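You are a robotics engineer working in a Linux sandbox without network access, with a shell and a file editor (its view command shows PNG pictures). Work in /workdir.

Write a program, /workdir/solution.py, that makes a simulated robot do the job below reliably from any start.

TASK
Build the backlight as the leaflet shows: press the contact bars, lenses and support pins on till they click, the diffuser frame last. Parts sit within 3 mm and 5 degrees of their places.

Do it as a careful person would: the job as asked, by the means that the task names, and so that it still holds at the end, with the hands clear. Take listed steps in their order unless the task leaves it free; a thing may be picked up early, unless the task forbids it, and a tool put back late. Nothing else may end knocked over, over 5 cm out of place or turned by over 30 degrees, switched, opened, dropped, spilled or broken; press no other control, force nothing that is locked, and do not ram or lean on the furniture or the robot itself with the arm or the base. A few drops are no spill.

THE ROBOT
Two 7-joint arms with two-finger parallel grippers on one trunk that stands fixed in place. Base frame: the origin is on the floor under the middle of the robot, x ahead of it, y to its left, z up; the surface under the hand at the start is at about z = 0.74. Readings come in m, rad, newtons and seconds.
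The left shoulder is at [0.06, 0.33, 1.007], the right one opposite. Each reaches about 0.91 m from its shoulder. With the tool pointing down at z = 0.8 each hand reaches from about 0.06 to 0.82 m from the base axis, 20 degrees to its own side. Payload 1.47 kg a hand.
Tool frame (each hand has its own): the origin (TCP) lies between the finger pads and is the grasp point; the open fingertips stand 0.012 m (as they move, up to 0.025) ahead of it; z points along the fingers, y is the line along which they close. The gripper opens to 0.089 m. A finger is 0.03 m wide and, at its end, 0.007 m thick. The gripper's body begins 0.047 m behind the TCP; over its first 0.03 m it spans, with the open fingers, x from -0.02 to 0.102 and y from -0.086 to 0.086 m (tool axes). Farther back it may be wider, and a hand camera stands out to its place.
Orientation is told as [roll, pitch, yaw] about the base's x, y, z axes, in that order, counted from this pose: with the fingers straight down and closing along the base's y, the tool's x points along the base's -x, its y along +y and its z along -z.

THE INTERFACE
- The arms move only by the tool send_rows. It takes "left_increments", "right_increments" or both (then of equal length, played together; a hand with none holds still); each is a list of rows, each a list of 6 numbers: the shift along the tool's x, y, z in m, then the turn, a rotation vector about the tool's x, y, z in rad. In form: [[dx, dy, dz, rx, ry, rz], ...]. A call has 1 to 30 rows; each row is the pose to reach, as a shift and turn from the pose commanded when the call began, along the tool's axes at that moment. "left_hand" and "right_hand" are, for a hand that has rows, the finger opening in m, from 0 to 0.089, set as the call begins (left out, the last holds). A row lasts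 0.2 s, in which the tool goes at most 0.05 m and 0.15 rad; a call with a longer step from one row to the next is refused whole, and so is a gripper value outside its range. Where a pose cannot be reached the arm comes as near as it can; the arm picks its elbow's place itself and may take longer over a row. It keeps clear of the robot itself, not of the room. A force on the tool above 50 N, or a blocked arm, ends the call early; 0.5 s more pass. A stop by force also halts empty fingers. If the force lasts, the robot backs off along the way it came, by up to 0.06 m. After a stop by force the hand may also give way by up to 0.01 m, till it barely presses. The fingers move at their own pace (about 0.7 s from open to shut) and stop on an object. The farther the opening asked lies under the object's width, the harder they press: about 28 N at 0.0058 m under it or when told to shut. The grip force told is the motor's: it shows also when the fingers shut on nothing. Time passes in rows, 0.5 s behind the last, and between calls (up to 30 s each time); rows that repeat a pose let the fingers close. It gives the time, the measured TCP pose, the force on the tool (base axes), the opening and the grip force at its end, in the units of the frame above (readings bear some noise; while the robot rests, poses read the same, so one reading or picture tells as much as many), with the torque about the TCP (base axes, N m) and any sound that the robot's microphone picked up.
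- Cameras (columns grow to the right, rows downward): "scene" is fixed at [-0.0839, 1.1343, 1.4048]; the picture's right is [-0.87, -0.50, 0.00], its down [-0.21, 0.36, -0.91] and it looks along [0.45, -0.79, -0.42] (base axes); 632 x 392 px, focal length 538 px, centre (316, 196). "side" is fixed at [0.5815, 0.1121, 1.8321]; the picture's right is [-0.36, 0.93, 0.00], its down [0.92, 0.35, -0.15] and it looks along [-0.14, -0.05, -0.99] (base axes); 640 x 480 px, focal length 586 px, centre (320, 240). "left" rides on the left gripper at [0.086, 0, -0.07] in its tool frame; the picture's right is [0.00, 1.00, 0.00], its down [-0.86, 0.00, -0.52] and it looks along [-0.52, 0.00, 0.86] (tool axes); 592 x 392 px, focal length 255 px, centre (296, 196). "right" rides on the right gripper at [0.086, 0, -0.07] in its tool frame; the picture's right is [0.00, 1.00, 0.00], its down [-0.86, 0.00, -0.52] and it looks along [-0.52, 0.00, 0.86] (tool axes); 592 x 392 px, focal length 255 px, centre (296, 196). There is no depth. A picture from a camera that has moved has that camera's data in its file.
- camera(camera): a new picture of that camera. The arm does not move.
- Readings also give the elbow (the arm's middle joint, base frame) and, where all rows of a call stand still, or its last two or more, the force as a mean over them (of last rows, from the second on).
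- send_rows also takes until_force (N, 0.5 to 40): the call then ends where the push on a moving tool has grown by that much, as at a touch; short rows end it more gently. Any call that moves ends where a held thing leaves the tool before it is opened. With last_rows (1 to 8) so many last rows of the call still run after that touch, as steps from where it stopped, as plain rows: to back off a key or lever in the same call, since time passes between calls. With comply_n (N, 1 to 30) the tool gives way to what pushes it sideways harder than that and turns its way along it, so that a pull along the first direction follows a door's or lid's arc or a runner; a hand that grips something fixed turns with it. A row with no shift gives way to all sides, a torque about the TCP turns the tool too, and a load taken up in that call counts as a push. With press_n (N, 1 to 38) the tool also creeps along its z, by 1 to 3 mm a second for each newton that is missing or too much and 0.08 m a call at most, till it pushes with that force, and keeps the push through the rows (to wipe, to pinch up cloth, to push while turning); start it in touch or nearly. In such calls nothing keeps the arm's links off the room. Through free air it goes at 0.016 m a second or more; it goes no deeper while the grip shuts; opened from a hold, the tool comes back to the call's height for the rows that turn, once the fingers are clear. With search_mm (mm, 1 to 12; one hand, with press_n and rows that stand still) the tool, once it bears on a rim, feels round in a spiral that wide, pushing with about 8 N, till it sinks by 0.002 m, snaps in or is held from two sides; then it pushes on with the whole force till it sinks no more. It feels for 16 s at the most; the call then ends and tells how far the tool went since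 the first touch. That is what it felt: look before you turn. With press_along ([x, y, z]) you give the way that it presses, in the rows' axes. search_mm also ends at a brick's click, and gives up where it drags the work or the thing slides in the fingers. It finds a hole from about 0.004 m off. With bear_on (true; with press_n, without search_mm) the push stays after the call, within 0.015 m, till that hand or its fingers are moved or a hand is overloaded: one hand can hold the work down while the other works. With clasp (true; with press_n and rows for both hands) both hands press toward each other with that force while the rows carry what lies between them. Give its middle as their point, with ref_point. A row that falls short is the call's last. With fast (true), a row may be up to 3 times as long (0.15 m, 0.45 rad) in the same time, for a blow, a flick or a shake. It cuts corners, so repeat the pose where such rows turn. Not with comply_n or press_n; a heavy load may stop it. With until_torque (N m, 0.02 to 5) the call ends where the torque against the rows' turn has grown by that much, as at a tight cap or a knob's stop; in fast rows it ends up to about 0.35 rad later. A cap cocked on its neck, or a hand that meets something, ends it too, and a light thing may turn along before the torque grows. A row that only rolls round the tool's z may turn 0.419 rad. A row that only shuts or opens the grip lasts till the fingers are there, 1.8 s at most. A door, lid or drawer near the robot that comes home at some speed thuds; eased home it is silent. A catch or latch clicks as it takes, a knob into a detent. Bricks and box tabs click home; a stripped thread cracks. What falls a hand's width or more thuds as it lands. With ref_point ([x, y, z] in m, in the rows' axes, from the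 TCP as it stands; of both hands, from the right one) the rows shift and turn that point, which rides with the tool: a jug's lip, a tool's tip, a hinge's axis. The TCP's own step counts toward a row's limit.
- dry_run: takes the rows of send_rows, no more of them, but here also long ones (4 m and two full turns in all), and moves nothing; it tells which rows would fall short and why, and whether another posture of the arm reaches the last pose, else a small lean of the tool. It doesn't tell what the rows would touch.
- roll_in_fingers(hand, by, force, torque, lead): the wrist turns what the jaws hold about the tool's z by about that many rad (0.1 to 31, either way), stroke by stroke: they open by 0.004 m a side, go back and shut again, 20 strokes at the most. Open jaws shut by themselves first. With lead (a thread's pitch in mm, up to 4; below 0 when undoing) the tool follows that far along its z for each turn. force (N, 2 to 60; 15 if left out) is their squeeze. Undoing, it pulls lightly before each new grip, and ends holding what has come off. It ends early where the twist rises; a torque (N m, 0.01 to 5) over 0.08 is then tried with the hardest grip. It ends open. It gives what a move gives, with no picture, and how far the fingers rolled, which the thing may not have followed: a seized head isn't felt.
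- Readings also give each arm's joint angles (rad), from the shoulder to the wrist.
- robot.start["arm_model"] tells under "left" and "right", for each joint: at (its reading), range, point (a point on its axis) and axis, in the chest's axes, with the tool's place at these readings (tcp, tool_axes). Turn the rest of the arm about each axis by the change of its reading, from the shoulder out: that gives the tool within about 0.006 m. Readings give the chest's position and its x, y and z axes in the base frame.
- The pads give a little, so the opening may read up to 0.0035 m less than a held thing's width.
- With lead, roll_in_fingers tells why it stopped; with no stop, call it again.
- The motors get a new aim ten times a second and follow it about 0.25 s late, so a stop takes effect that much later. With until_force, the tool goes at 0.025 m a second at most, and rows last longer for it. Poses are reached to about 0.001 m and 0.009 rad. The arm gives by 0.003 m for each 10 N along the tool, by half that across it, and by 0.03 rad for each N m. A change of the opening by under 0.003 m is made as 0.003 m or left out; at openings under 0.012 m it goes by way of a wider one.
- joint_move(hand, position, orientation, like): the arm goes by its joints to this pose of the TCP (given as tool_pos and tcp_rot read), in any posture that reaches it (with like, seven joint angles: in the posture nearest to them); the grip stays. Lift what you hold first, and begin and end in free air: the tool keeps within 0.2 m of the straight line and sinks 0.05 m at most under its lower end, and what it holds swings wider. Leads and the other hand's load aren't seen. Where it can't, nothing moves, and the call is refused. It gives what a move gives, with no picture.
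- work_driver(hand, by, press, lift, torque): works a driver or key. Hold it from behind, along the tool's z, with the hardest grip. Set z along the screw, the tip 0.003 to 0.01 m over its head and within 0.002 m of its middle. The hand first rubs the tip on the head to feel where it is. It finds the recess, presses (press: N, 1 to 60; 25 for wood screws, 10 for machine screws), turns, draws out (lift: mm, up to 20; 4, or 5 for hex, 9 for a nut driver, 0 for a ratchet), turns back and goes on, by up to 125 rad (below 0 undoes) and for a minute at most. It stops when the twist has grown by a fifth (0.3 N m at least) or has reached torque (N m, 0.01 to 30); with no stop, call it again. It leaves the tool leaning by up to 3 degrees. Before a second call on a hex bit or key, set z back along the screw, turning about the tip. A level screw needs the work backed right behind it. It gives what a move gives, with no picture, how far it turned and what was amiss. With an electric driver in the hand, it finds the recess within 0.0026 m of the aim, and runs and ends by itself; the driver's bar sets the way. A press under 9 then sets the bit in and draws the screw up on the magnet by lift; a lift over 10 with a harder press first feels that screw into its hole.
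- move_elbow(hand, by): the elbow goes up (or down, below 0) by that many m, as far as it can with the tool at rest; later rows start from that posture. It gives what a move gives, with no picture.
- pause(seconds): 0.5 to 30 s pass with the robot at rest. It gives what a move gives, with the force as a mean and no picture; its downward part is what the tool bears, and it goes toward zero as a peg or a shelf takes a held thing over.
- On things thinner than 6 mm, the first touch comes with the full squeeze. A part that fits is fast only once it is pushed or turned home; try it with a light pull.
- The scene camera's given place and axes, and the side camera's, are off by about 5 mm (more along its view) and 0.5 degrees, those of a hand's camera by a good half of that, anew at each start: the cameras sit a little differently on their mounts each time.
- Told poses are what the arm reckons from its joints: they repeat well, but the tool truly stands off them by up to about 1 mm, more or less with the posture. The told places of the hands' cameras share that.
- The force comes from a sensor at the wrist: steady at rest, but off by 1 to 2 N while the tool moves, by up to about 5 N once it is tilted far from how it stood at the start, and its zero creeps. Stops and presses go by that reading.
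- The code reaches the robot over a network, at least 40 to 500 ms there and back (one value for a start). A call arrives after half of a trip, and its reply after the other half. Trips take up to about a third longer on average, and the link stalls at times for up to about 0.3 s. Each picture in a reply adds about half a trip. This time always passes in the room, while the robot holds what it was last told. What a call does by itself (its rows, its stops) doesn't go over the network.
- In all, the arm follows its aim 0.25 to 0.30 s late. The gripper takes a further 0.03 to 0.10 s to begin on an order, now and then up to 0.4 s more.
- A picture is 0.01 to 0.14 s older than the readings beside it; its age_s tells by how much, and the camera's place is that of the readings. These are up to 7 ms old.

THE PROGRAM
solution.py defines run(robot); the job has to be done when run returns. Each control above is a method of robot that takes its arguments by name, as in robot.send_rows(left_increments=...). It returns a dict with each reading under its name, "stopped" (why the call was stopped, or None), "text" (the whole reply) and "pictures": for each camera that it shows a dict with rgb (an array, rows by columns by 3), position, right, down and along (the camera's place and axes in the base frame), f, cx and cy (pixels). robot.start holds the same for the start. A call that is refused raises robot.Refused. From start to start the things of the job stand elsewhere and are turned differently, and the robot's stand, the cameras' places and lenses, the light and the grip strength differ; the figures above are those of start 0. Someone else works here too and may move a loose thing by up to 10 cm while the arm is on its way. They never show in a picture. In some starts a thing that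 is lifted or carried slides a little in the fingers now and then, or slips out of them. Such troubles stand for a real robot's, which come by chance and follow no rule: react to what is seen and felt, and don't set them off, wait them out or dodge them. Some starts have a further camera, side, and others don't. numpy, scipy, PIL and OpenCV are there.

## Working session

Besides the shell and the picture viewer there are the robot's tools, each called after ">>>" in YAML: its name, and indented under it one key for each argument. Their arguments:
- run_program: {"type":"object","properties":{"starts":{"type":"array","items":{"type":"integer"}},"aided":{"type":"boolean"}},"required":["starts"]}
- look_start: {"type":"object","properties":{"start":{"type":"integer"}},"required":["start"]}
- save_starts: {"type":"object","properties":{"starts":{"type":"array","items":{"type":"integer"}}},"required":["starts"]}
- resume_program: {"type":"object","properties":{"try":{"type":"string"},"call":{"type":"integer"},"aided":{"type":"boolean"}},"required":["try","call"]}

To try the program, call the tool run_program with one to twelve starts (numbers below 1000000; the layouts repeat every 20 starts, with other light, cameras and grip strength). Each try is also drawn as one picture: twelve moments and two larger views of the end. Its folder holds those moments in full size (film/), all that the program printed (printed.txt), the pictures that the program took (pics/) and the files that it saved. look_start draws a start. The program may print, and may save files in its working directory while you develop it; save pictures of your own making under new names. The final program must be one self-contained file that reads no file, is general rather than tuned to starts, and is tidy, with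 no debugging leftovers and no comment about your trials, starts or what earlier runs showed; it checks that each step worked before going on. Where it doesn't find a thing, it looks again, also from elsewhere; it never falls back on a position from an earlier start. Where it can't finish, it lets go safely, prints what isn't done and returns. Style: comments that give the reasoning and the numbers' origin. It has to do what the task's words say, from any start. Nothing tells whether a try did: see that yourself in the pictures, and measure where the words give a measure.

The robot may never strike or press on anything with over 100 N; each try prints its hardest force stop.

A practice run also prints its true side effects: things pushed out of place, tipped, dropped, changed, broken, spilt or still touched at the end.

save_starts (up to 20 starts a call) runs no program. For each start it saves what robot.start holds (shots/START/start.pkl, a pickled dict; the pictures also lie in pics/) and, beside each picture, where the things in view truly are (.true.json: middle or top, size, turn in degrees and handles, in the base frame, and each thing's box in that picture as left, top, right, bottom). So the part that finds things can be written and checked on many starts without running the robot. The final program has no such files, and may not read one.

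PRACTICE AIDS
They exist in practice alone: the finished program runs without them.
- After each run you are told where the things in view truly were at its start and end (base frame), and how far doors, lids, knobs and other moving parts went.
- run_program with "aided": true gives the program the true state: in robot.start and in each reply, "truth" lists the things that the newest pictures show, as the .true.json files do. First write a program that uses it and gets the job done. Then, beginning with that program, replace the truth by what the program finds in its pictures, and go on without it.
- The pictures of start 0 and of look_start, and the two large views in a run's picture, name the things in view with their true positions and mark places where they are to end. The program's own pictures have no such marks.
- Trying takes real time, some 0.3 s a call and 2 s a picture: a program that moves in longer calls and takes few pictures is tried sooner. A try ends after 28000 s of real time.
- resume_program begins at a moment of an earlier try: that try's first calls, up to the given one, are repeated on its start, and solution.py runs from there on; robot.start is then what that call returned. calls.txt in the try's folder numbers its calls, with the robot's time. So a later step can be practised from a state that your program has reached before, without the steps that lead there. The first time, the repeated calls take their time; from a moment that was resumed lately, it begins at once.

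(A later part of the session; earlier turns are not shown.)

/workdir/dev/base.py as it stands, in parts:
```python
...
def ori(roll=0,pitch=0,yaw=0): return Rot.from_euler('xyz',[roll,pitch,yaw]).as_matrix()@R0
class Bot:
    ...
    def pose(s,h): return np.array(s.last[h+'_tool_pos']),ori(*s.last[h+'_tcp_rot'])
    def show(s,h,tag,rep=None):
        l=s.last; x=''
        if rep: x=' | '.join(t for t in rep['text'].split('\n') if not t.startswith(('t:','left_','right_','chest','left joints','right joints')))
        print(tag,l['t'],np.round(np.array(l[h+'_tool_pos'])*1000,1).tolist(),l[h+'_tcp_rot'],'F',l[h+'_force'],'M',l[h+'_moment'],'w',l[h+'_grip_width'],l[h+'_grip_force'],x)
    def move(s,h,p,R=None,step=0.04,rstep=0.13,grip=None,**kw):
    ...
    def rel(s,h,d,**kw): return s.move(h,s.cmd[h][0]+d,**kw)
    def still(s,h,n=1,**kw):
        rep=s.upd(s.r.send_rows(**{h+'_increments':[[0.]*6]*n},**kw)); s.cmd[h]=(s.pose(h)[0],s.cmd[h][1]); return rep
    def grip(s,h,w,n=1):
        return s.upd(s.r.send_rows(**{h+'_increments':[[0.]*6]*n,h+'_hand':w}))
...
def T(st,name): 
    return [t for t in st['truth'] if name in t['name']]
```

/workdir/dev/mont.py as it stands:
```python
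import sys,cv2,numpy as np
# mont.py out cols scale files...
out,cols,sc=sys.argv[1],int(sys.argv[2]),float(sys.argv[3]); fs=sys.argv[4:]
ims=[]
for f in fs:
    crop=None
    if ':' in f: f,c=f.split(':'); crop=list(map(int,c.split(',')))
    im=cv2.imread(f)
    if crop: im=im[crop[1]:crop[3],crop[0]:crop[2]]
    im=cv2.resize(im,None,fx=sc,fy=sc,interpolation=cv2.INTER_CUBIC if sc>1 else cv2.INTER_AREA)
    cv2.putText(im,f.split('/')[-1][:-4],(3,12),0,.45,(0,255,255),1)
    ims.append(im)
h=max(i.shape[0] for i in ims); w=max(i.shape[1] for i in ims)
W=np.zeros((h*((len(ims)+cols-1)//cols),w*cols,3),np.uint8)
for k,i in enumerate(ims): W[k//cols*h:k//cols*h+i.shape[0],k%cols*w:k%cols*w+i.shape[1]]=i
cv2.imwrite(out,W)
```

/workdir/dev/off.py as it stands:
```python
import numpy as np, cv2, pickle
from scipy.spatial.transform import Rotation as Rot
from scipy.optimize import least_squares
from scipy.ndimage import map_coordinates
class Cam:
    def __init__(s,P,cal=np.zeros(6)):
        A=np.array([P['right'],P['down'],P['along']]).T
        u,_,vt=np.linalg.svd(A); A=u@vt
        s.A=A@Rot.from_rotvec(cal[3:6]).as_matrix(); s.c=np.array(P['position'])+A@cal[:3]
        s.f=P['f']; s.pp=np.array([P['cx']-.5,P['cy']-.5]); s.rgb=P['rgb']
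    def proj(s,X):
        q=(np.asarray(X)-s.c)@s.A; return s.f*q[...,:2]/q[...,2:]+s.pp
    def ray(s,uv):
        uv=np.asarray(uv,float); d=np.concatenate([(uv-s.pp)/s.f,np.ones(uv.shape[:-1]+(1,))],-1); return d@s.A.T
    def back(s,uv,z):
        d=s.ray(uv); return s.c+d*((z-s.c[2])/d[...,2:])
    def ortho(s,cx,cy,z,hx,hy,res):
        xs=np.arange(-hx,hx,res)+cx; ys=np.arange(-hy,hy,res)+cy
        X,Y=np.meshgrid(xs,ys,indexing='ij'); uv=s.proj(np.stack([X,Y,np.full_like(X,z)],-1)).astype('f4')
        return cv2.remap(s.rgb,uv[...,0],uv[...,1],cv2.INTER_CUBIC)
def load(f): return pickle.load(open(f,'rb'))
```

View /workdir/pics/m.png

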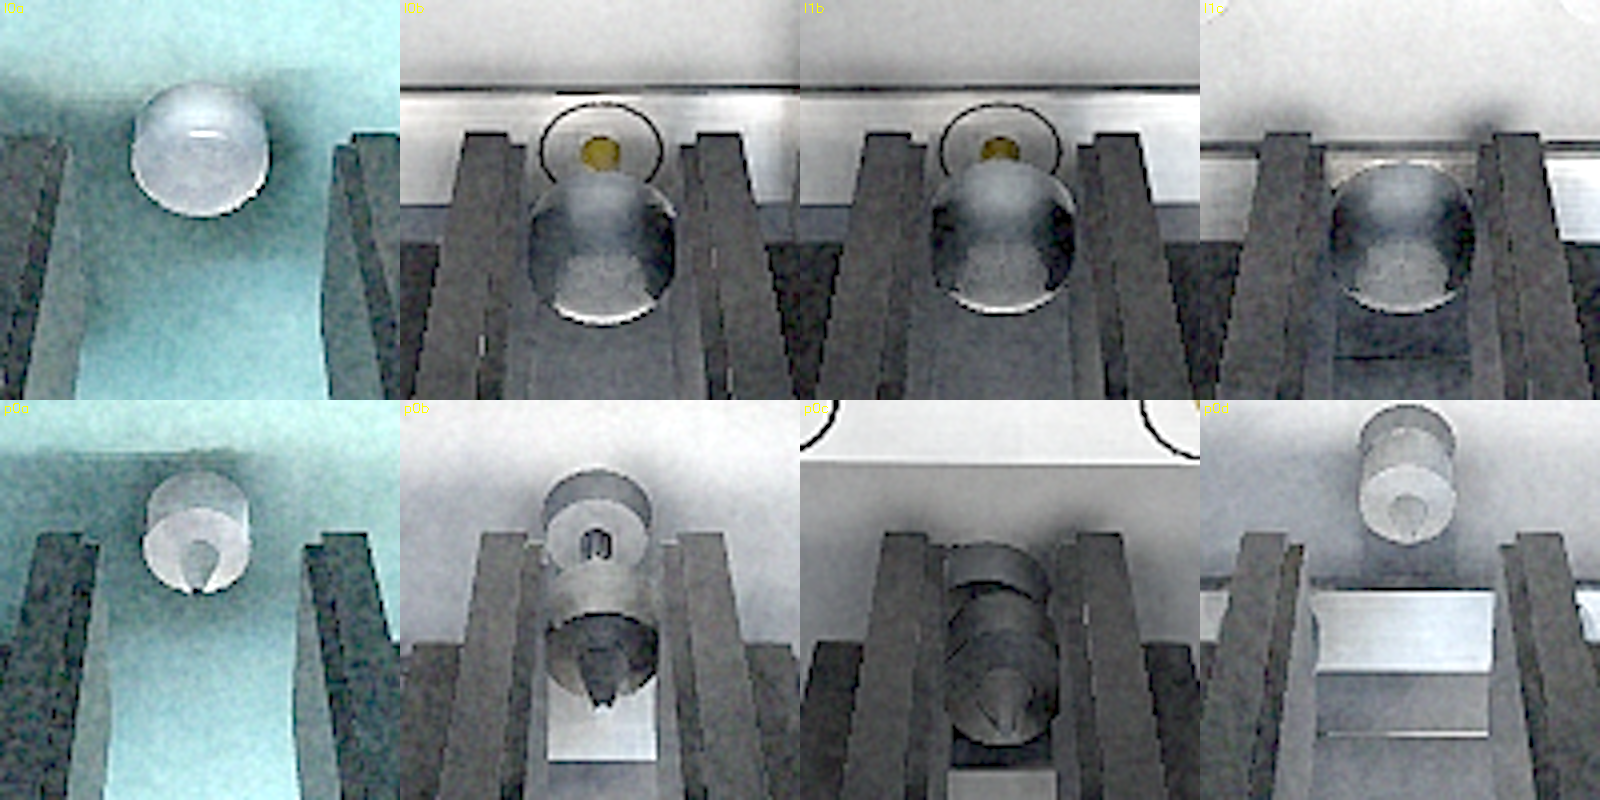

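```bash
cd /workdir
cat >> dev/base.py <<'E'
def stretch(h,p,R):
    S=np.array([.06,.33 if h=='left' else -.33,1.007]); z=R[:,2]; v=np.array(p)-.2468*z-S
    a=v@z; return np.hypot(a,np.linalg.norm(v-a*z)-.076)
def pull(h,p,R,lim=.632):
    p=np.array(p,float); S=np.array([.06,.33 if h=='left' else -.33])
    while stretch(h,p,R)>lim: p[:2]+=.002*(S-p[:2])/np.linalg.norm(S-p[:2])
    return p
def campose(target,dist,R):
    a=R@np.array([-0.517,0,0.856]); return np.array(target)-dist*a-R@np.array([.086,0,-.07])
E
cat dev/base.py > solution.py; cat >> solution.py <<'E'
def run(robot):
    b=Bot(robot); st=robot.start; t0=time.time()
    pan=np.array(T(st,'pan')[0]['centre']); pan[2]=.75
    seen={}
    def pic(h,n):
        b.pic(h,n)
        for t in b.last['truth']: seen[(t['name'],tuple(np.round(np.array(t['centre'])*100)))]=t
    def go(h,p,R,**k): return b.move(h,pull(h,p,R),R,**k)
    def turn(h,p,yaw0,yaw1):
        for y in np.linspace(yaw0,yaw1,3)[1:]: go(h,p,ori(0,0,y))
    for t in st['truth']: seen[(t['name'],tuple(np.round(np.array(t['centre'])*100)))]=t
    b.move('left',[.3,.5,1.02],ori())
    go('right',[.34,-.10,1.06],ori()); pic('right','g0')
    for k,(tg,d,(r,p,y)) in enumerate([([-.06,0,0],.24,(0,0,0)),([-.06,0,0],.22,(0,0,-1.57)),([-.08,0,0],.22,(0,0,-2.6)),([-.08,0,0],.22,(-.4,0,-1.3)),([-.08,0,0],.22,(.35,0,0))]):
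        R=ori(r,p,y) if k!=3 else ori(0,.45,y)
        go('right',campose(pan+tg,d,R),R); pic('right',f'c{k}')
    R=ori(0,.25,0); go('right',campose(pan+[-.09,-.26,0],.28,R),R); pic('right','s0')
    R=ori(); go('right',campose(pan+[.06,-.3,0],.25,R),R); pic('right','s1')
    R=ori(); go('right',campose(pan+[.13,-.1,0],.25,R),R); pic('right','s2')
    turn('right',pan+[.05,-.3,.19],0,-3.1); go('right',pan+[.11,-.32,.18],ori(0,0,-3.1)); pic('right','s3')
    turn('right',pan+[.05,-.3,.19],-3.1,0)
    small=[t for t in seen.values() if ('lens' in t['name'] or 'pin' in t['name'])]
    k=0
    for t in small:
        c=np.array(t['centre']); d=np.round((c-pan)*1000)
        print(t['name'],d,t['tilt'],t['yaw'])
        if t['yaw']==-90 and t['tilt']==0 and abs(d[1]+255)>2 and abs(d[1]+215)>2: continue
        yaws=[0.] if d[0]<100 else [-1.57,0.] if d[1]>-200 else [-1.57,-2.6]
        if t['tilt']>0 and len(yaws)==1: yaws=[0,-1.57]
        for y in yaws:
            R=ori(0,0,y); p=c+R@[-.012,0,0]; p[2]=.83 if d[0]<80 else .835
            go('right',p,R); pic('right',f'k{k:02d}'); k+=1
    go('right',[.4,-.35,.95],ori())
    print('real',time.time()-t0)
E
```

```text
(no output)
```

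>>> run_program:
  starts: [29,32,37,26]
  aided: true

```text
start 29: the program ran to its end; ended at 57 s after 40 calls; force stops 0; side effects: none; picture: runs/006_start29/film.png
truly, at the start (base frame, m): led strip middle [0.406, 0.005, 0.761], turned -90.0 degrees; led strip middle [0.454, 0.005, 0.761], turned -90.0 degrees; led lens middle [0.573, -0.195, 0.754], turned -90.0 degrees; led lens middle [0.573, -0.25, 0.754], turned -90.0 degrees; led lens middle [0.573, -0.305, 0.754], turned -90.0 degrees; led lens middle [0.715, -0.103, 0.744], turned 176.0 degrees; led lens middle [0.66, -0.253, 0.754], turned -11.0 degrees; led lens middle [0.628, -0.305, 0.754], turned -90.0 degrees; support pin middle [0.503, -0.21, 0.759], turned -90.0 degrees; contact bar middle [0.424, 0.399, 0.755], turned -100.0 degrees; support pin middle [0.399, -0.283, 0.757], turned -152.0 degrees; contact bar middle [0.43, 0.255, 0.755], turned -90.0 degrees; diffuser frame middle [0.583, 0.293, 0.761], turned -90.0 degrees; backlight pan middle [0.573, 0.005, 0.764], turned -90.0 degrees; backlight work board middle [0.528, 0.025, 0.766], turned -90.0 degrees
truly, at the end (base frame, m): led strip middle [0.406, 0.005, 0.761], turned -90.0 degrees; led strip middle [0.454, 0.005, 0.761], turned -90.0 degrees; led lens middle [0.573, -0.195, 0.754], turned -90.0 degrees; led lens middle [0.573, -0.25, 0.754], turned -90.0 degrees; led lens middle [0.573, -0.305, 0.754], turned -90.0 degrees; led lens middle [0.715, -0.103, 0.744], turned 176.0 degrees; led lens middle [0.66, -0.253, 0.754], turned -11.0 degrees; led lens middle [0.628, -0.305, 0.754], turned -90.0 degrees; support pin middle [0.503, -0.21, 0.759], turned -90.0 degrees; contact bar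 middle [0.424, 0.399, 0.755], turned -100.0 degrees; support pin middle [0.399, -0.283, 0.757], turned -152.0 degrees; contact bar middle [0.43, 0.255, 0.755], turned -90.0 degrees; diffuser frame middle [0.583, 0.293, 0.761], turned -90.0 degrees; backlight pan middle [0.573, 0.005, 0.764], turned -90.0 degrees; backlight work board middle [0.528, 0.025, 0.766], turned -90.0 degrees
led lens [   0. -200.    4.] 0 -90.0
led lens [   0. -255.    4.] 0 -90.0
led lens [   0. -310.    4.] 0 -90.0
led lens [ 142. -108.   -6.] 180 176.0
led lens [  87. -258.    4.] 0 -11.0
led lens [  55. -310.    4.] 0 -90.0
support pin [ -70. -215.    9.] 0 -90.0
support pin [-174. -288.    7.] 90 -152.0
real 63.31601619720459

start 32: the program ran to its end; ended at 64 s after 42 calls; force stops 0; side effects: none; picture: runs/006_start32/film.png
truly, at the start (base frame, m): led strip middle [0.356, -0.045, 0.761], turned -90.0 degrees; led strip middle [0.404, -0.045, 0.761], turned -90.0 degrees; led lens middle [0.523, -0.245, 0.754], turned -90.0 degrees; led lens middle [0.523, -0.3, 0.754], turned -90.0 degrees; led lens middle [0.615, -0.35, 0.754], turned -28.0 degrees; led lens middle [0.451, -0.205, 0.754], turned -86.0 degrees; led lens middle [0.607, -0.451, 0.744], turned -29.0 degrees; led lens middle [0.578, -0.355, 0.754], turned -90.0 degrees; support pin middle [0.453, -0.26, 0.759], turned -90.0 degrees; contact bar middle [0.38, 0.275, 0.755], turned -90.0 degrees; support pin middle [0.648, -0.276, 0.747], turned -101.0 degrees; contact bar middle [0.38, 0.205, 0.755], turned -90.0 degrees; diffuser frame middle [0.533, 0.243, 0.761], turned -90.0 degrees; backlight work board middle [0.478, -0.025, 0.766], turned -90.0 degrees; backlight pan middle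 [0.523, -0.045, 0.764], turned -90.0 degrees; backlight leaflet middle [0.789, 0.043, 0.873], turned -93.0 degrees
truly, at the end (base frame, m): led strip middle [0.356, -0.045, 0.761], turned -90.0 degrees; led strip middle [0.404, -0.045, 0.761], turned -90.0 degrees; led lens middle [0.523, -0.245, 0.754], turned -90.0 degrees; led lens middle [0.523, -0.3, 0.754], turned -90.0 degrees; led lens middle [0.615, -0.35, 0.754], turned -28.0 degrees; led lens middle [0.451, -0.205, 0.754], turned -86.0 degrees; led lens middle [0.607, -0.451, 0.744], turned -29.0 degrees; led lens middle [0.578, -0.355, 0.754], turned -90.0 degrees; support pin middle [0.453, -0.26, 0.759], turned -90.0 degrees; contact bar middle [0.38, 0.275, 0.755], turned -90.0 degrees; support pin middle [0.648, -0.276, 0.747], turned -101.0 degrees; contact bar middle [0.38, 0.205, 0.755], turned -90.0 degrees; diffuser frame middle [0.533, 0.243, 0.761], turned -90.0 degrees; backlight pan middle [0.523, -0.045, 0.764], turned -90.0 degrees; backlight work board middle [0.478, -0.025, 0.766], turned -90.0 degrees
led lens [   0. -200.    4.] 0 -90.0
led lens [   0. -255.    4.] 0 -90.0
led lens [  92. -305.    4.] 0 -28.0
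led lens [ -72. -160.    4.] 0 -86.0
led lens [  84. -406.   -6.] 180 -29.0
led lens [  55. -310.    4.] 0 -90.0
support pin [ -70. -215.    9.] 0 -90.0
support pin [ 125. -231.   -3.] 90 -101.0
real 69.04177808761597

start 37: the program ran to its end; ended at 66 s after 44 calls; force stops 0; side effects: none; picture: runs/006_start37/film.png
truly, at the start (base frame, m): led strip middle [0.306, -0.095, 0.761], turned -90.0 degrees; led strip middle [0.354, -0.095, 0.761], turned -90.0 degrees; led lens middle [0.473, -0.295, 0.754], turned -90.0 degrees; led lens middle [0.473, -0.35, 0.754], turned -90.0 degrees; led lens middle [0.571, -0.481, 0.749], turned -157.0 degrees; led lens middle [0.574, -0.214, 0.754], turned 141.0 degrees; led lens middle [0.55, -0.341, 0.754], turned -115.0 degrees; led lens middle [0.528, -0.405, 0.754], turned -90.0 degrees; support pin middle [0.403, -0.31, 0.759], turned -90.0 degrees; contact bar middle [0.33, 0.225, 0.755], turned -90.0 degrees; support pin middle [0.325, -0.336, 0.757], turned -117.0 degrees; contact bar middle [0.33, 0.155, 0.755], turned -90.0 degrees; diffuser frame middle [0.483, 0.193, 0.761], turned -90.0 degrees; backlight work board middle [0.428, -0.075, 0.766], turned -90.0 degrees; backlight pan middle [0.473, -0.095, 0.764], turned -90.0 degrees; backlight leaflet middle [0.741, -0.12, 0.873], turned -95.0 degrees
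truly, at the end (base frame, m): led strip middle [0.306, -0.095, 0.761], turned -90.0 degrees; led strip middle [0.354, -0.095, 0.761], turned -90.0 degrees; led lens middle [0.473, -0.295, 0.754], turned -90.0 degrees; led lens middle [0.473, -0.35, 0.754], turned -90.0 degrees; led lens middle [0.571, -0.481, 0.749], turned -157.0 degrees; led lens middle [0.574, -0.214, 0.754], turned 141.0 degrees; led lens middle [0.55, -0.341, 0.754], turned -115.0 degrees; led lens middle [0.528, -0.405, 0.754], turned -90.0 degrees; support pin middle [0.403, -0.31, 0.759], turned -90.0 degrees; contact bar middle [0.33, 0.225, 0.755], turned -90.0 degrees; support pin middle [0.325, -0.336, 0.757], turned -117.0 degrees; contact bar middle [0.33, 0.155, 0.755], turned -90.0 degrees; diffuser frame middle [0.483, 0.193, 0.761], turned -90.0 degrees; backlight pan middle [0.473, -0.095, 0.764], turned -90.0 degrees; backlight work board middle [0.428, -0.075, 0.766], turned -90.0 degrees; backlight leaflet middle [0.741, -0.12, 0.873], turned -95.0 degrees
led lens [   0. -200.    4.] 0 -90.0
led lens [   0. -255.    4.] 0 -90.0
led lens [  98. -386.   -1.] 56 -157.0
led lens [ 101. -119.    4.] 0 141.0
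led lens [  77. -246.    4.] 0 -115.0
led lens [  55. -310.    4.] 0 -90.0
support pin [ -70. -215.    9.] 0 -90.0
support pin [-148. -241.    7.] 90 -117.0
real 69.98390245437622

start 26: the program ran to its end; ended at 45 s after 44 calls; force stops 0; side effects: none; picture: runs/006_start26/film.png
truly, at the start (base frame, m): led strip middle [0.456, -0.145, 0.761], turned -90.0 degrees; led strip middle [0.504, -0.145, 0.761], turned -90.0 degrees; led lens middle [0.623, -0.345, 0.754], turned -90.0 degrees; led lens middle [0.623, -0.4, 0.754], turned -90.0 degrees; led lens middle [0.751, -0.525, 0.744], turned -76.0 degrees; led lens middle [0.65, -0.308, 0.754], turned 144.0 degrees; led lens middle [0.752, -0.461, 0.744], turned -32.0 degrees; led lens middle [0.678, -0.455, 0.754], turned -90.0 degrees; support pin middle [0.553, -0.36, 0.759], turned -90.0 degrees; contact bar middle [0.48, 0.175, 0.755], turned -90.0 degrees; support pin middle [0.709, -0.44, 0.757], turned -161.0 degrees; contact bar middle [0.48, 0.105, 0.755], turned -90.0 degrees; diffuser frame middle [0.633, 0.143, 0.761], turned -90.0 degrees; backlight work board middle [0.578, -0.125, 0.766], turned -90.0 degrees; backlight pan middle [0.623, -0.145, 0.764], turned -90.0 degrees
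truly, at the end (base frame, m): led strip middle [0.456, -0.145, 0.761], turned -90.0 degrees; led strip middle [0.504, -0.145, 0.761], turned -90.0 degrees; led lens middle [0.623, -0.345, 0.754], turned -90.0 degrees; led lens middle [0.623, -0.4, 0.754], turned -90.0 degrees; led lens middle [0.751, -0.525, 0.744], turned -76.0 degrees; led lens middle [0.65, -0.308, 0.754], turned 144.0 degrees; led lens middle [0.752, -0.461, 0.744], turned -32.0 degrees; led lens middle [0.678, -0.455, 0.754], turned -90.0 degrees; support pin middle [0.553, -0.36, 0.759], turned -90.0 degrees; contact bar middle [0.48, 0.175, 0.755], turned -90.0 degrees; support pin middle [0.709, -0.44, 0.757], turned -161.0 degrees; contact bar middle [0.48, 0.105, 0.755], turned -90.0 degrees; diffuser frame middle [0.633, 0.143, 0.761], turned -90.0 degrees; backlight work board middle [0.578, -0.125, 0.766], turned -90.0 degrees; backlight pan middle [0.623, -0.145, 0.764], turned -90.0 degrees
m can: row 4 (row 4: joint 7 at its end (1 is at the shoulder); short by 0.013 m and 0.105 rad)
SHORT 22.4 [700.0, -299.0, 907.1] [-0.002, -0.002, -0.417] F [0.0, 0.2, 0.0] M [-0.02, 0.0, -0.01] w 0.0888 0.0 right hand out of reach, approached as far as the arm can: row 1 (row 1: joint 7 at its end (1 is at the shoulder); short by 0.007 m and 0.122 rad)
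SHORT 23.2 [700.0, -299.0, 907.0] [-0.002, -0.002, -0.417] F [0.0, 0.1, 0.1] M [-0.01, 0.0, -0.01] w 0.0888 0.0 right hand out of reach, approached as far as the arm can: row 1 (row 1: joint 7 at its end (1 is at the shoulder); short by 0.008 m and 0.122 rad)
SHORT 24.2 [700.0, -299.0, 907.0] [-0.002, -0.002, -0.417] F [0.0, 0.1, 0.1] M [-0.01, 0.01, -0.01] w 0.0888 0.1 right hand out of reach, approached as far as the arm can: row 1 (row 1: joint 7 at its end (1 is at the shoulder); short by 0.017 m and 0.122 rad)
led lens [   0. -200.    4.] 0 -90.0
led lens [   0. -255.    4.] 0 -90.0
led lens [ 128. -380.   -6.] 0 -76.0
SHORT 29.5 [679.7, -460.1, 831.8] [0.003, 0.003, -0.716] F [-0.1, 0.1, -0.1] M [-0.02, -0.02, -0.01] w 0.0888 0.0 right hand out of reach, approached as far as the arm can: row 7 (row 7: joint 7 at its end (1 is at the shoulder); short by 0.014 m and 0.122 rad)
SHORT 30.5 [679.7, -460.1, 831.8] [0.004, 0.002, -0.714] F [-0.1, 0.0, 0.1] M [0.01, 0.0, -0.01] w 0.0888 0.1 right hand out of reach, approached as far as the arm can: row 1 (row 1: joint 7 at its end (1 is at the shoulder); short by 0.006 m and 0.122 rad)
led lens [  27. -163.    4.] 0 144.0
led lens [ 129. -316.   -6.] 0 -32.0
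SHORT 34.3 [692.6, -366.4, 831.4] [-0.005, 0.005, -0.558] F [-0.4, 0.0, 0.0] M [0.0, -0.05, 0.0] w 0.0888 0.0 right hand out of reach, approached as far as the arm can: row 5 (row 5: joint 7 at its end (1 is at the shoulder); short by 0.005 m and 0.052 rad)
SHORT 35.3 [692.5, -367.0, 831.4] [-0.005, 0.003, -0.565] F [-0.1, 0.2, 0.0] M [-0.02, -0.01, 0.0] w 0.0888 0.1 right hand out of reach, approached as far as the arm can: row 1 (row 1: joint 7 at its end (1 is at the shoulder); short by 0.007 m and 0.122 rad)
led lens [  55. -310.    4.] 0 -90.0
support pin [ -70. -215.    9.] 0 -90.0
support pin [  86. -295.    7.] 90 -161.0
SHORT 42.5 [716.4, -444.1, 835.6] [0.0, -0.004, -0.595] F [0.2, 0.2, 0.1] M [-0.02, 0.04, -0.01] w 0.0888 0.2 right hand out of reach, approached as far as the arm can: row 6 (row 6: joint 7 at its end (1 is at the shoulder); short by 0.001 m and 0.122 rad)
real 55.47895812988281
```

```bash
cd /workdir; for d in runs/00[6-9]*; do echo $d; cut -c1-260 $d/printed.txt; done
```

```text
runs/006_start26
SHORT 10.7 [533.6, -140.5, 881.1] [0.001, 0.0, -0.358] F [-0.1, 0.3, 0.2] M [-0.04, -0.01, 0.0] w 0.0888 0.0 right hand out of reach, approached as far as the arm can: row 4 (row 4: joint 7 at its end (1 is at the shoulder); short by 0.005 m and 0.122 rad)
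SHORT 11.7 [533.6, -140.6, 881.2] [0.003, 0.002, -0.358] F [-0.3, 0.1, -0.1] M [-0.01, -0.05, 0.0] w 0.0888 0.1 right hand out of reach, approached as far as the arm can: row 1 (row 1: joint 7 at its end (1 is at the shoulder); short by 0.002 m and 0.122 rad)
SHORT 12.7 [533.6, -140.7, 881.2] [0.003, 0.002, -0.358] F [0.2, 0.1, 0.1] M [-0.01, 0.03, 0.0] w 0.0888 0.1 right hand out of reach, approached as far as the arm can: row 1 (row 1: joint 7 at its end (1 is at the shoulder); short by 0.005 m and 0.122 rad)
SHORT 21.6 [700.0, -299.1, 906.9] [-0.002, -0.002, -0.417] F [-0.2, 0.1, -0.1] M [-0.01, -0.03, -0.01] w 0.0888 0.0 right hand out of reach, approached as far as the arm can: row 4 (row 4: joint 7 at its end (1 is at the shoulder); short by 0.013 m and 0.105 r
SHORT 22.4 [700.0, -299.0, 907.1] [-0.002, -0.002, -0.417] F [0.0, 0.2, 0.0] M [-0.02, 0.0, -0.01] w 0.0888 0.0 right hand out of reach, approached as far as the arm can: row 1 (row 1: joint 7 at its end (1 is at the shoulder); short by 0.007 m and 0.122 rad)
SHORT 23.2 [700.0, -299.0, 907.0] [-0.002, -0.002, -0.417] F [0.0, 0.1, 0.1] M [-0.01, 0.0, -0.01] w 0.0888 0.0 right hand out of reach, approached as far as the arm can: row 1 (row 1: joint 7 at its end (1 is at the shoulder); short by 0.008 m and 0.122 rad)
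SHORT 24.2 [700.0, -299.0, 907.0] [-0.002, -0.002, -0.417] F [0.0, 0.1, 0.1] M [-0.01, 0.01, -0.01] w 0.0888 0.1 right hand out of reach, approached as far as the arm can: row 1 (row 1: joint 7 at its end (1 is at the shoulder); short by 0.017 m and 0.122 rad)
led lens [   0. -200.    4.] 0 -90.0
led lens [   0. -255.    4.] 0 -90.0
led lens [ 128. -380.   -6.] 0 -76.0
SHORT 29.5 [679.7, -460.1, 831.8] [0.003, 0.003, -0.716] F [-0.1, 0.1, -0.1] M [-0.02, -0.02, -0.01] w 0.0888 0.0 right hand out of reach, approached as far as the arm can: row 7 (row 7: joint 7 at its end (1 is at the shoulder); short by 0.014 m and 0.122 rad
SHORT 30.5 [679.7, -460.1, 831.8] [0.004, 0.002, -0.714] F [-0.1, 0.0, 0.1] M [0.01, 0.0, -0.01] w 0.0888 0.1 right hand out of reach, approached as far as the arm can: row 1 (row 1: joint 7 at its end (1 is at the shoulder); short by 0.006 m and 0.122 rad)
led lens [  27. -163.    4.] 0 144.0
led lens [ 129. -316.   -6.] 0 -32.0
SHORT 34.3 [692.6, -366.4, 831.4] [-0.005, 0.005, -0.558] F [-0.4, 0.0, 0.0] M [0.0, -0.05, 0.0] w 0.0888 0.0 right hand out of reach, approached as far as the arm can: row 5 (row 5: joint 7 at its end (1 is at the shoulder); short by 0.005 m and 0.052 rad)
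SHORT 35.3 [692.5, -367.0, 831.4] [-0.005, 0.003, -0.565] F [-0.1, 0.2, 0.0] M [-0.02, -0.01, 0.0] w 0.0888 0.1 right hand out of reach, approached as far as the arm can: row 1 (row 1: joint 7 at its end (1 is at the shoulder); short by 0.007 m and 0.122 rad)
led lens [  55. -310.    4.] 0 -90.0
support pin [ -70. -215.    9.] 0 -90.0
support pin [  86. -295.    7.] 90 -161.0
SHORT 42.5 [716.4, -444.1, 835.6] [0.0, -0.004, -0.595] F [0.2, 0.2, 0.1] M [-0.02, 0.04, -0.01] w 0.0888 0.2 right hand out of reach, approached as far as the arm can: row 6 (row 6: joint 7 at its end (1 is at the shoulder); short by 0.001 m and 0.122 rad)
real 55.47895812988281
runs/006_start29
led lens [   0. -200.    4.] 0 -90.0
led lens [   0. -255.    4.] 0 -90.0
led lens [   0. -310.    4.] 0 -90.0
led lens [ 142. -108.   -6.] 180 176.0
led lens [  87. -258.    4.] 0 -11.0
led lens [  55. -310.    4.] 0 -90.0
support pin [ -70. -215.    9.] 0 -90.0
support pin [-174. -288.    7.] 90 -152.0
real 63.31601619720459
runs/006_start32
led lens [   0. -200.    4.] 0 -90.0
led lens [   0. -255.    4.] 0 -90.0
led lens [  92. -305.    4.] 0 -28.0
led lens [ -72. -160.    4.] 0 -86.0
led lens [  84. -406.   -6.] 180 -29.0
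led lens [  55. -310.    4.] 0 -90.0
support pin [ -70. -215.    9.] 0 -90.0
support pin [ 125. -231.   -3.] 90 -101.0
real 69.04177808761597
runs/006_start37
led lens [   0. -200.    4.] 0 -90.0
led lens [   0. -255.    4.] 0 -90.0
led lens [  98. -386.   -1.] 56 -157.0
led lens [ 101. -119.    4.] 0 141.0
led lens [  77. -246.    4.] 0 -115.0
led lens [  55. -310.    4.] 0 -90.0
support pin [ -70. -215.    9.] 0 -90.0
support pin [-148. -241.    7.] 90 -117.0
real 69.98390245437622
```

```bash
cd /workdir; python3 -c "
import pickle
for s in range(20):
    st=pickle.load(open(f'shots/{s}/start.pkl','rb')); print(s,st['left_joint angles'],st['right_joint angles'])
"; cd runs; cat > ../dev/crops.py <<'E'
import sys,glob; sys.path.insert(0,'/workdir/dev')
from off import *
ims=[]
for d in sys.argv[1:]:
  for f in sorted(glob.glob(d+'/k*.pkl')):
    P=load(f); C=Cam(P)
    ts=[t for t in P['truth'] if 'lens' in t['name'] or 'pin' in t['name']]
    if not ts: continue
    t=min(ts,key=lambda t:np.linalg.norm(np.array(t['centre'][:2])-P['state']['right_tool_pos'][:2]))
    if t['tilt']==0 and t['centre'][2]>.75: continue
    u,v=C.proj(t['centre']); im=cv2.getRectSubPix(P['rgb'],(64,64),(u,v))[:,:,::-1]
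    im=cv2.resize(im,None,fx=4,fy=4,interpolation=cv2.INTER_CUBIC); im=(np.clip(im/np.percentile(im,99.7),0,1)**.7*255).astype('uint8')
    cv2.putText(im,f"{f[-10:-4]} {t['name'][-4:]} t{t['tilt']}",(3,12),0,.45,(0,255,255),1); ims.append(im)
n=6
while len(ims)%n: ims.append(ims[0]*0)
cv2.imwrite('/workdir/pics/m.png',np.vstack([np.hstack(ims[i:i+n]) for i in range(0,len(ims),n)]))
E
python3 ../dev/crops.py 006*; python3 ../dev/mont.py ../pics/m2.png 3 1 006_start32/{g0,s0,s3}.png 006_start37/{c3,s1,s2}.png
```

```text
0 [1.463, -0.74, -0.789, 2.061, -0.501, 1.642, -2.356] [0.803, -0.274, -0.141, 1.981, -0.038, 1.433, -2.47]
1 [0.686, -0.283, -0.251, 2.065, -0.07, 1.353, -2.681] [0.855, -0.321, -0.204, 2.009, -0.063, 1.447, -2.47]
2 [0.913, -0.344, -0.258, 2.056, -0.087, 1.419, -2.459] [1.384, -0.613, -0.827, 2.196, -0.443, 1.407, -2.409]
3 [0.7, -0.169, -0.003, 1.852, -0.002, 1.461, -2.443] [1.321, -0.684, -0.763, 2.182, -0.454, 1.501, -2.424]
4 [0.698, -0.168, -0.222, 2.128, -0.038, 1.178, -2.646] [1.384, -0.574, -0.787, 2.066, -0.394, 1.508, -2.431]
5 [0.621, -0.154, 0.08, 1.841, 0.012, 1.45, -2.443] [1.265, -0.805, -0.696, 2.176, -0.482, 1.632, -2.431]
6 [0.871, -0.272, -0.195, 2.023, -0.054, 1.388, -2.45] [1.504, -0.871, -0.906, 2.142, -0.649, 1.623, -2.36]
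7 [0.682, -0.286, -0.257, 2.15, -0.075, 1.269, -2.684] [-0.801, -0.63, 0.061, 2.276, 0.037, 1.497, 2.386]
8 [1.065, -0.396, -0.386, 2.061, -0.147, 1.452, -2.419] [1.325, -0.541, -1.147, 2.112, -0.508, 1.307, -2.761]
9 [0.684, -0.291, -0.258, 2.122, -0.077, 1.304, -2.684] [1.417, -0.496, -0.859, 2.155, -0.379, 1.344, -2.428]
10 [1.056, -0.344, -0.368, 2.021, -0.122, 1.443, -2.417] [2.009, -0.747, -1.522, 1.698, -0.749, 1.51, -2.581]
11 [0.717, -0.141, -0.208, 1.929, -0.03, 1.351, -2.623] [1.403, -0.538, -0.84, 2.159, -0.4, 1.377, -2.423]
12 [0.473, -0.089, 0.044, 2.039, 0.003, 1.192, -2.627] [-1.792, -0.485, 1.463, 1.812, 0.49, 1.407, 2.71]
13 [0.637, -0.18, 0.054, 1.957, 0.01, 1.365, -2.456] [-0.995, -0.417, 0.784, 2.213, 0.305, 1.246, 2.786]
14 [0.572, -0.103, 0.161, 1.857, 0.017, 1.386, -2.412] [-1.054, -0.586, 0.653, 2.115, 0.344, 1.515, 2.634]
15 [0.503, -0.059, 0.045, 1.911, 0.003, 1.29, -2.594] [1.415, -0.524, -0.805, 2.03, -0.372, 1.496, -2.435]
16 [0.707, -0.182, -0.223, 2.037, -0.042, 1.283, -2.642] [1.395, -0.386, -1.152, 2.11, -0.374, 1.22, -2.737]
17 [0.939, -0.337, -0.276, 2.042, -0.091, 1.424, -2.45] [-1.168, -0.26, 0.965, 2.04, 0.222, 1.26, 2.854]
18 [1.454, -0.696, -0.819, 2.115, -0.487, 1.546, -2.361] [0.836, -0.288, -0.175, 1.991, -0.051, 1.433, -2.466]
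19 [0.628, -0.473, -0.295, 2.251, -0.136, 1.347, -2.747] [1.454, -0.349, -0.869, 2.039, -0.271, 1.342, -2.464]
```

View /workdir/pics/m.png

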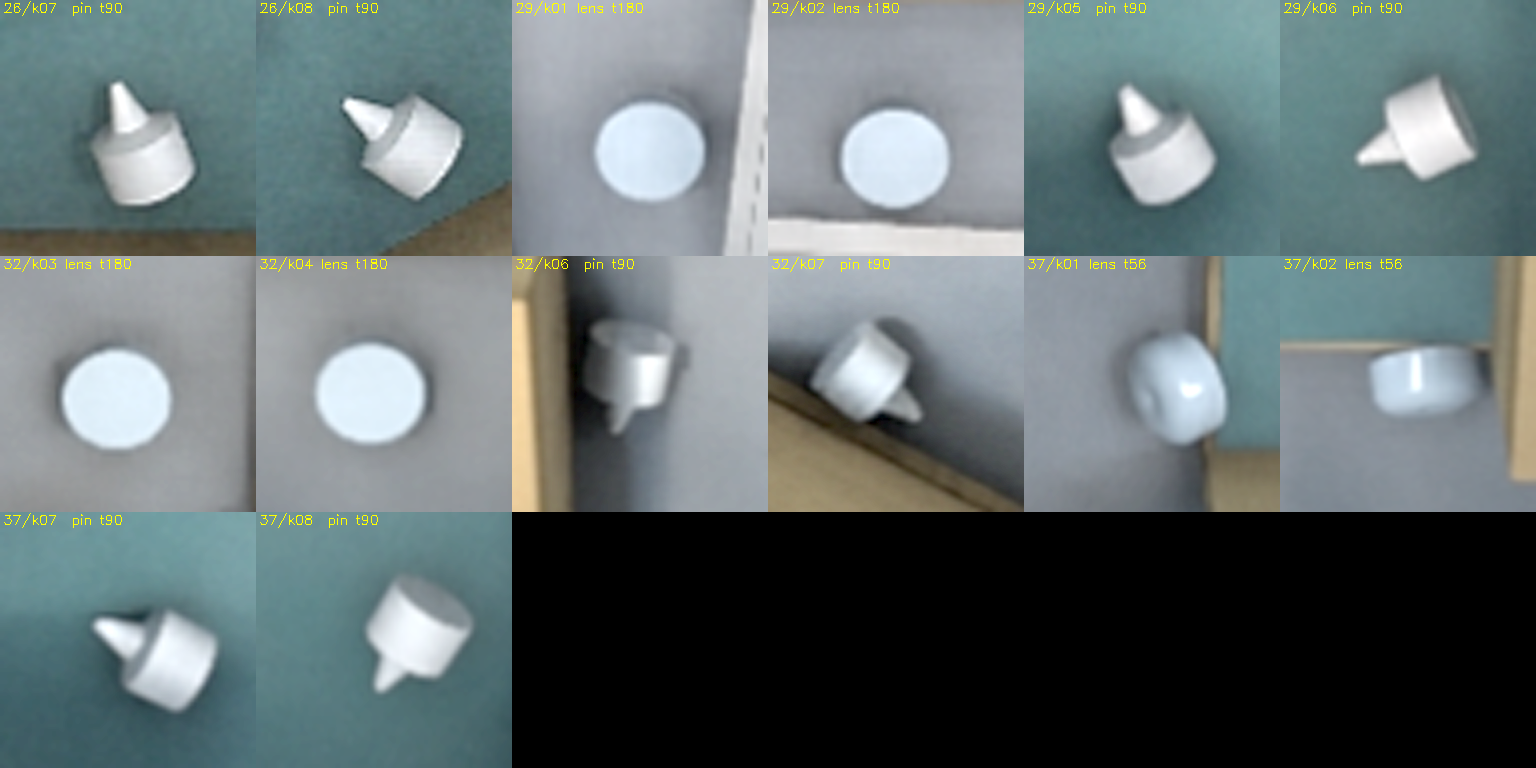

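View /workdir/pics/m2.png

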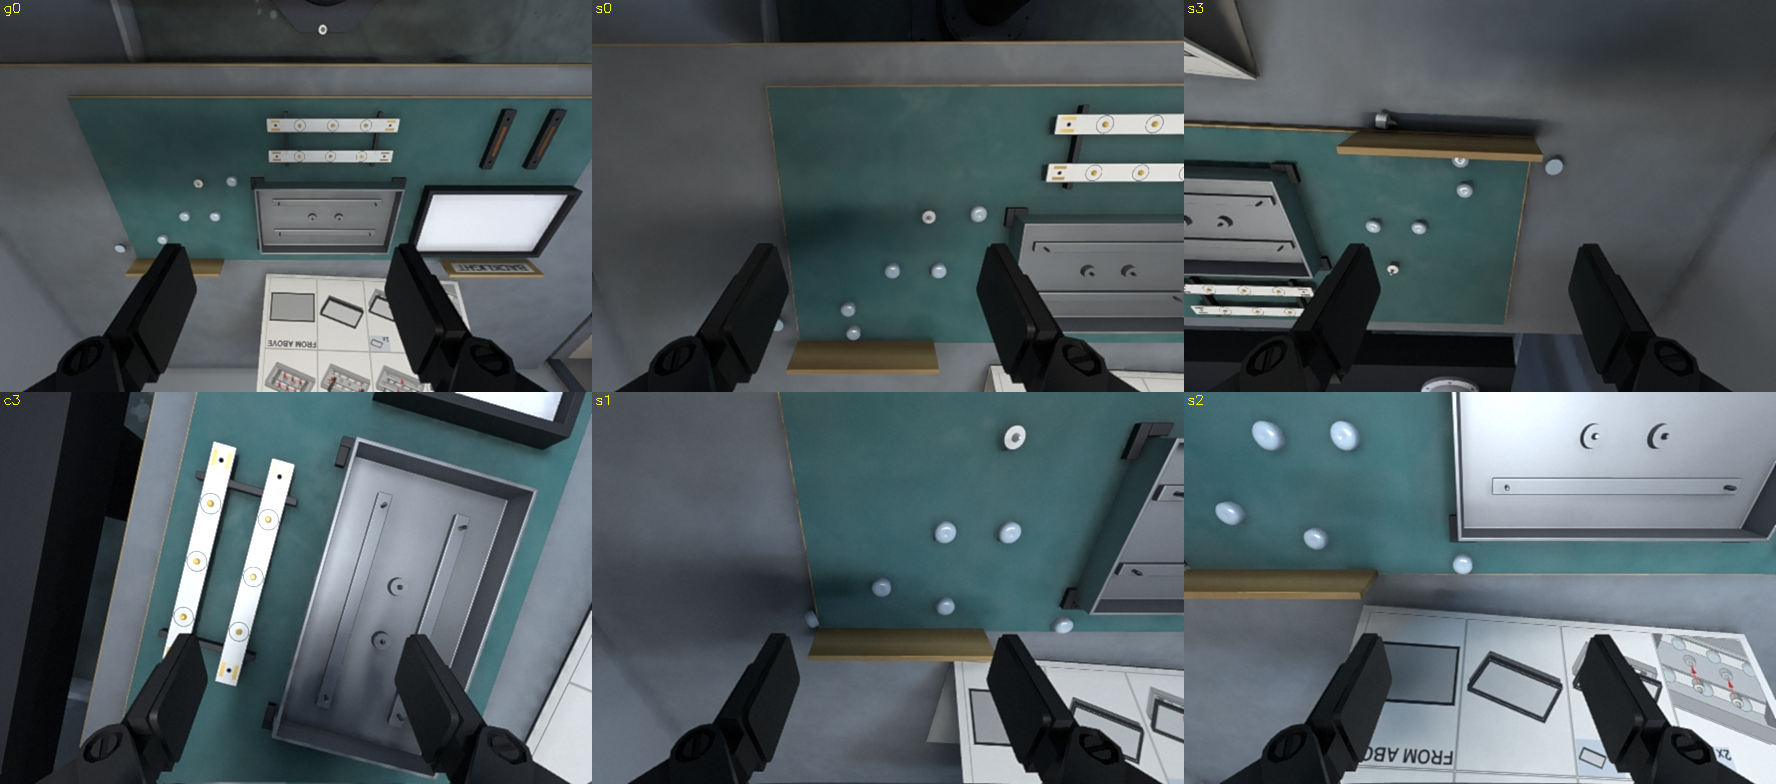

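```bash
cd /workdir
sed -n 66,74p runs/005_start3/calls.txt; cat dev/base.py > solution.py; cat >> solution.py <<'E'
def run(robot):
    b=Bot(robot); st=robot.start; h='right'
    pan=np.array([.4736,-.095])
    print(stretch('right',[0.7428,0.0173,0.9923],ori(0,-.35,0)))
    b.move('left',[.3,.5,1.0],ori())
    def pick(h,xy,z,R,op,w,tag):
        b.move(h,[*xy,.84],R,grip=op); b.move(h,[*xy,z+.01])
        b.show(h,tag+' down',b.move(h,[*xy,z],step=.005,until_force=5))
        b.show(h,tag+' grip',b.grip(h,w,3)); z=b.pose(h)[0][2]; b.move(h,[*xy,.84]); return z
    def scan(xy,z,top):
        for d in [(i,0) for i in(-3,-2,-1,0,1,2,3)]+[(0,i) for i in(-3,-2,-1,1,2,3)]:
            q=xy+np.array(d)/1000
            b.move(h,[*q,z+top+.003]); b.move(h,[*q,z+.009],step=.001,until_force=3)
            p=b.pose(h)[0]; print(d,np.round((p-[*xy,z])*1000,1),b.last[h+'_force'],b.last[h+'_moment'])
            b.move(h,[*q,z+top+.003])
    def done(xy,op):
        b.cmd[h]=(b.pose(h)[0],b.cmd[h][1])
        b.rel(h,[0,0,.002],grip=op); b.grip(h,op,3); b.move(h,[*xy,.84]); b.pic(h,f'z{b.last["t"]}')
        print('   ',[(t['name'],t['centre'],t['foot_top_z'],t['yaw'],t['tilt']) for t in b.last['truth'] if np.linalg.norm(np.array(t['centre'][:2])-xy)<.012])
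    Y=ori(0,0,-np.pi/2)
    z=pick(h,pan+[0,-.2],.776,Y,.03,0.,'l0'); xy=pan+[.033,.048]; b.move(h,[*xy,.84]); scan(xy,z,.015)
    b.move(h,[*(xy+[.002,.002]),z+.018]); b.move(h,[*(xy+[.002,.002]),z+.009],step=.001,until_force=3); b.show(h,'touch')
    b.show(h,'search',b.still(h,5,press_n=10,search_mm=5))
    try: b.show(h,'comply',b.still(h,15,press_n=30,comply_n=2))
    except robot.Refused as e: print(e)
    done(xy,.026)
    z=pick(h,pan+[0,-.255],.776,Y,.03,0.,'l1'); xy=pan+[.033,0]; b.move(h,[*xy,.84]); b.move(h,[*xy,z+.018]); b.move(h,[*xy,z+.009],step=.001,until_force=3); b.show(h,'touch')
    u=np.array([.06,-.33])-xy; u/=np.linalg.norm(u); a=Y.T@np.r_[u*.25,-1]
    for F in (8,14,18,22,26,30):
        rep=b.still(h,6,press_n=F,press_along=list(a/np.linalg.norm(a))); b.show(h,f'along {F}',rep)
        if 'snap' in rep['text']: break
    done(xy,.026)
    z=pick(h,pan+[-.07,-.215],.776,Y,.024,0.,'p0'); xy=pan+[0,.024]; b.move(h,[*xy,.84]); scan(xy,z,.017)
    b.move(h,[*(xy+[.002,-.002]),z+.02]); b.move(h,[*(xy+[.002,-.002]),z+.009],step=.001,until_force=3); b.show(h,'touch')
    b.show(h,'search',b.still(h,5,press_n=10,search_mm=5))
    for F in (8,14,18,22,26,30):
        rep=b.still(h,6,press_n=F,press_along=list(a/np.linalg.norm(a))); b.show(h,f'along {F}',rep)
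        if 'snap' in rep['text']: break
    done(xy,.022)
    b.move('right',[.35,-.4,.95],ori())
    h='left'; Y=ori(0,0,np.pi/2)
    b.move('left',[.40,.2,.9],Y)
    z=pick(h,pan+[.01-.07,.288],.787,Y,.024,0.,'fr'); xy=pan+[-.07,0]; b.move(h,[*xy,.84]); b.move(h,[*xy,z+.033]); b.pic(h,'fh')
    for d in [(i,0) for i in(-3,-2,-1,0,1,2,3)]+[(0,i) for i in(-3,-2,-1,1,2,3,0)]:
        q=xy+np.array(d)/1000
        b.move(h,[*q,z+.033]); b.move(h,[*q,z+.015],step=.001,until_force=4)
        p=b.pose(h)[0]; print(d,np.round((p-[*xy,z])*1000,1),b.last[h+'_force'],b.last[h+'_moment'])
        if d!=(0,0): b.move(h,[*q,z+.033])
    for F in (8,14,20):
        rep=b.still(h,6,press_n=F); b.show(h,f'press {F}',rep)
    b.pic(h,'fp'); done(pan,.02)
E
```

```text
66 116.5 s send_rows
67 118.9 s send_rows
68 121.4 s send_rows
69 121.7 s camera
70 124.3 s send_rows
71 125.5 s send_rows
72 125.8 s camera
73 129.8 s send_rows
74 131.8 s send_rows
```

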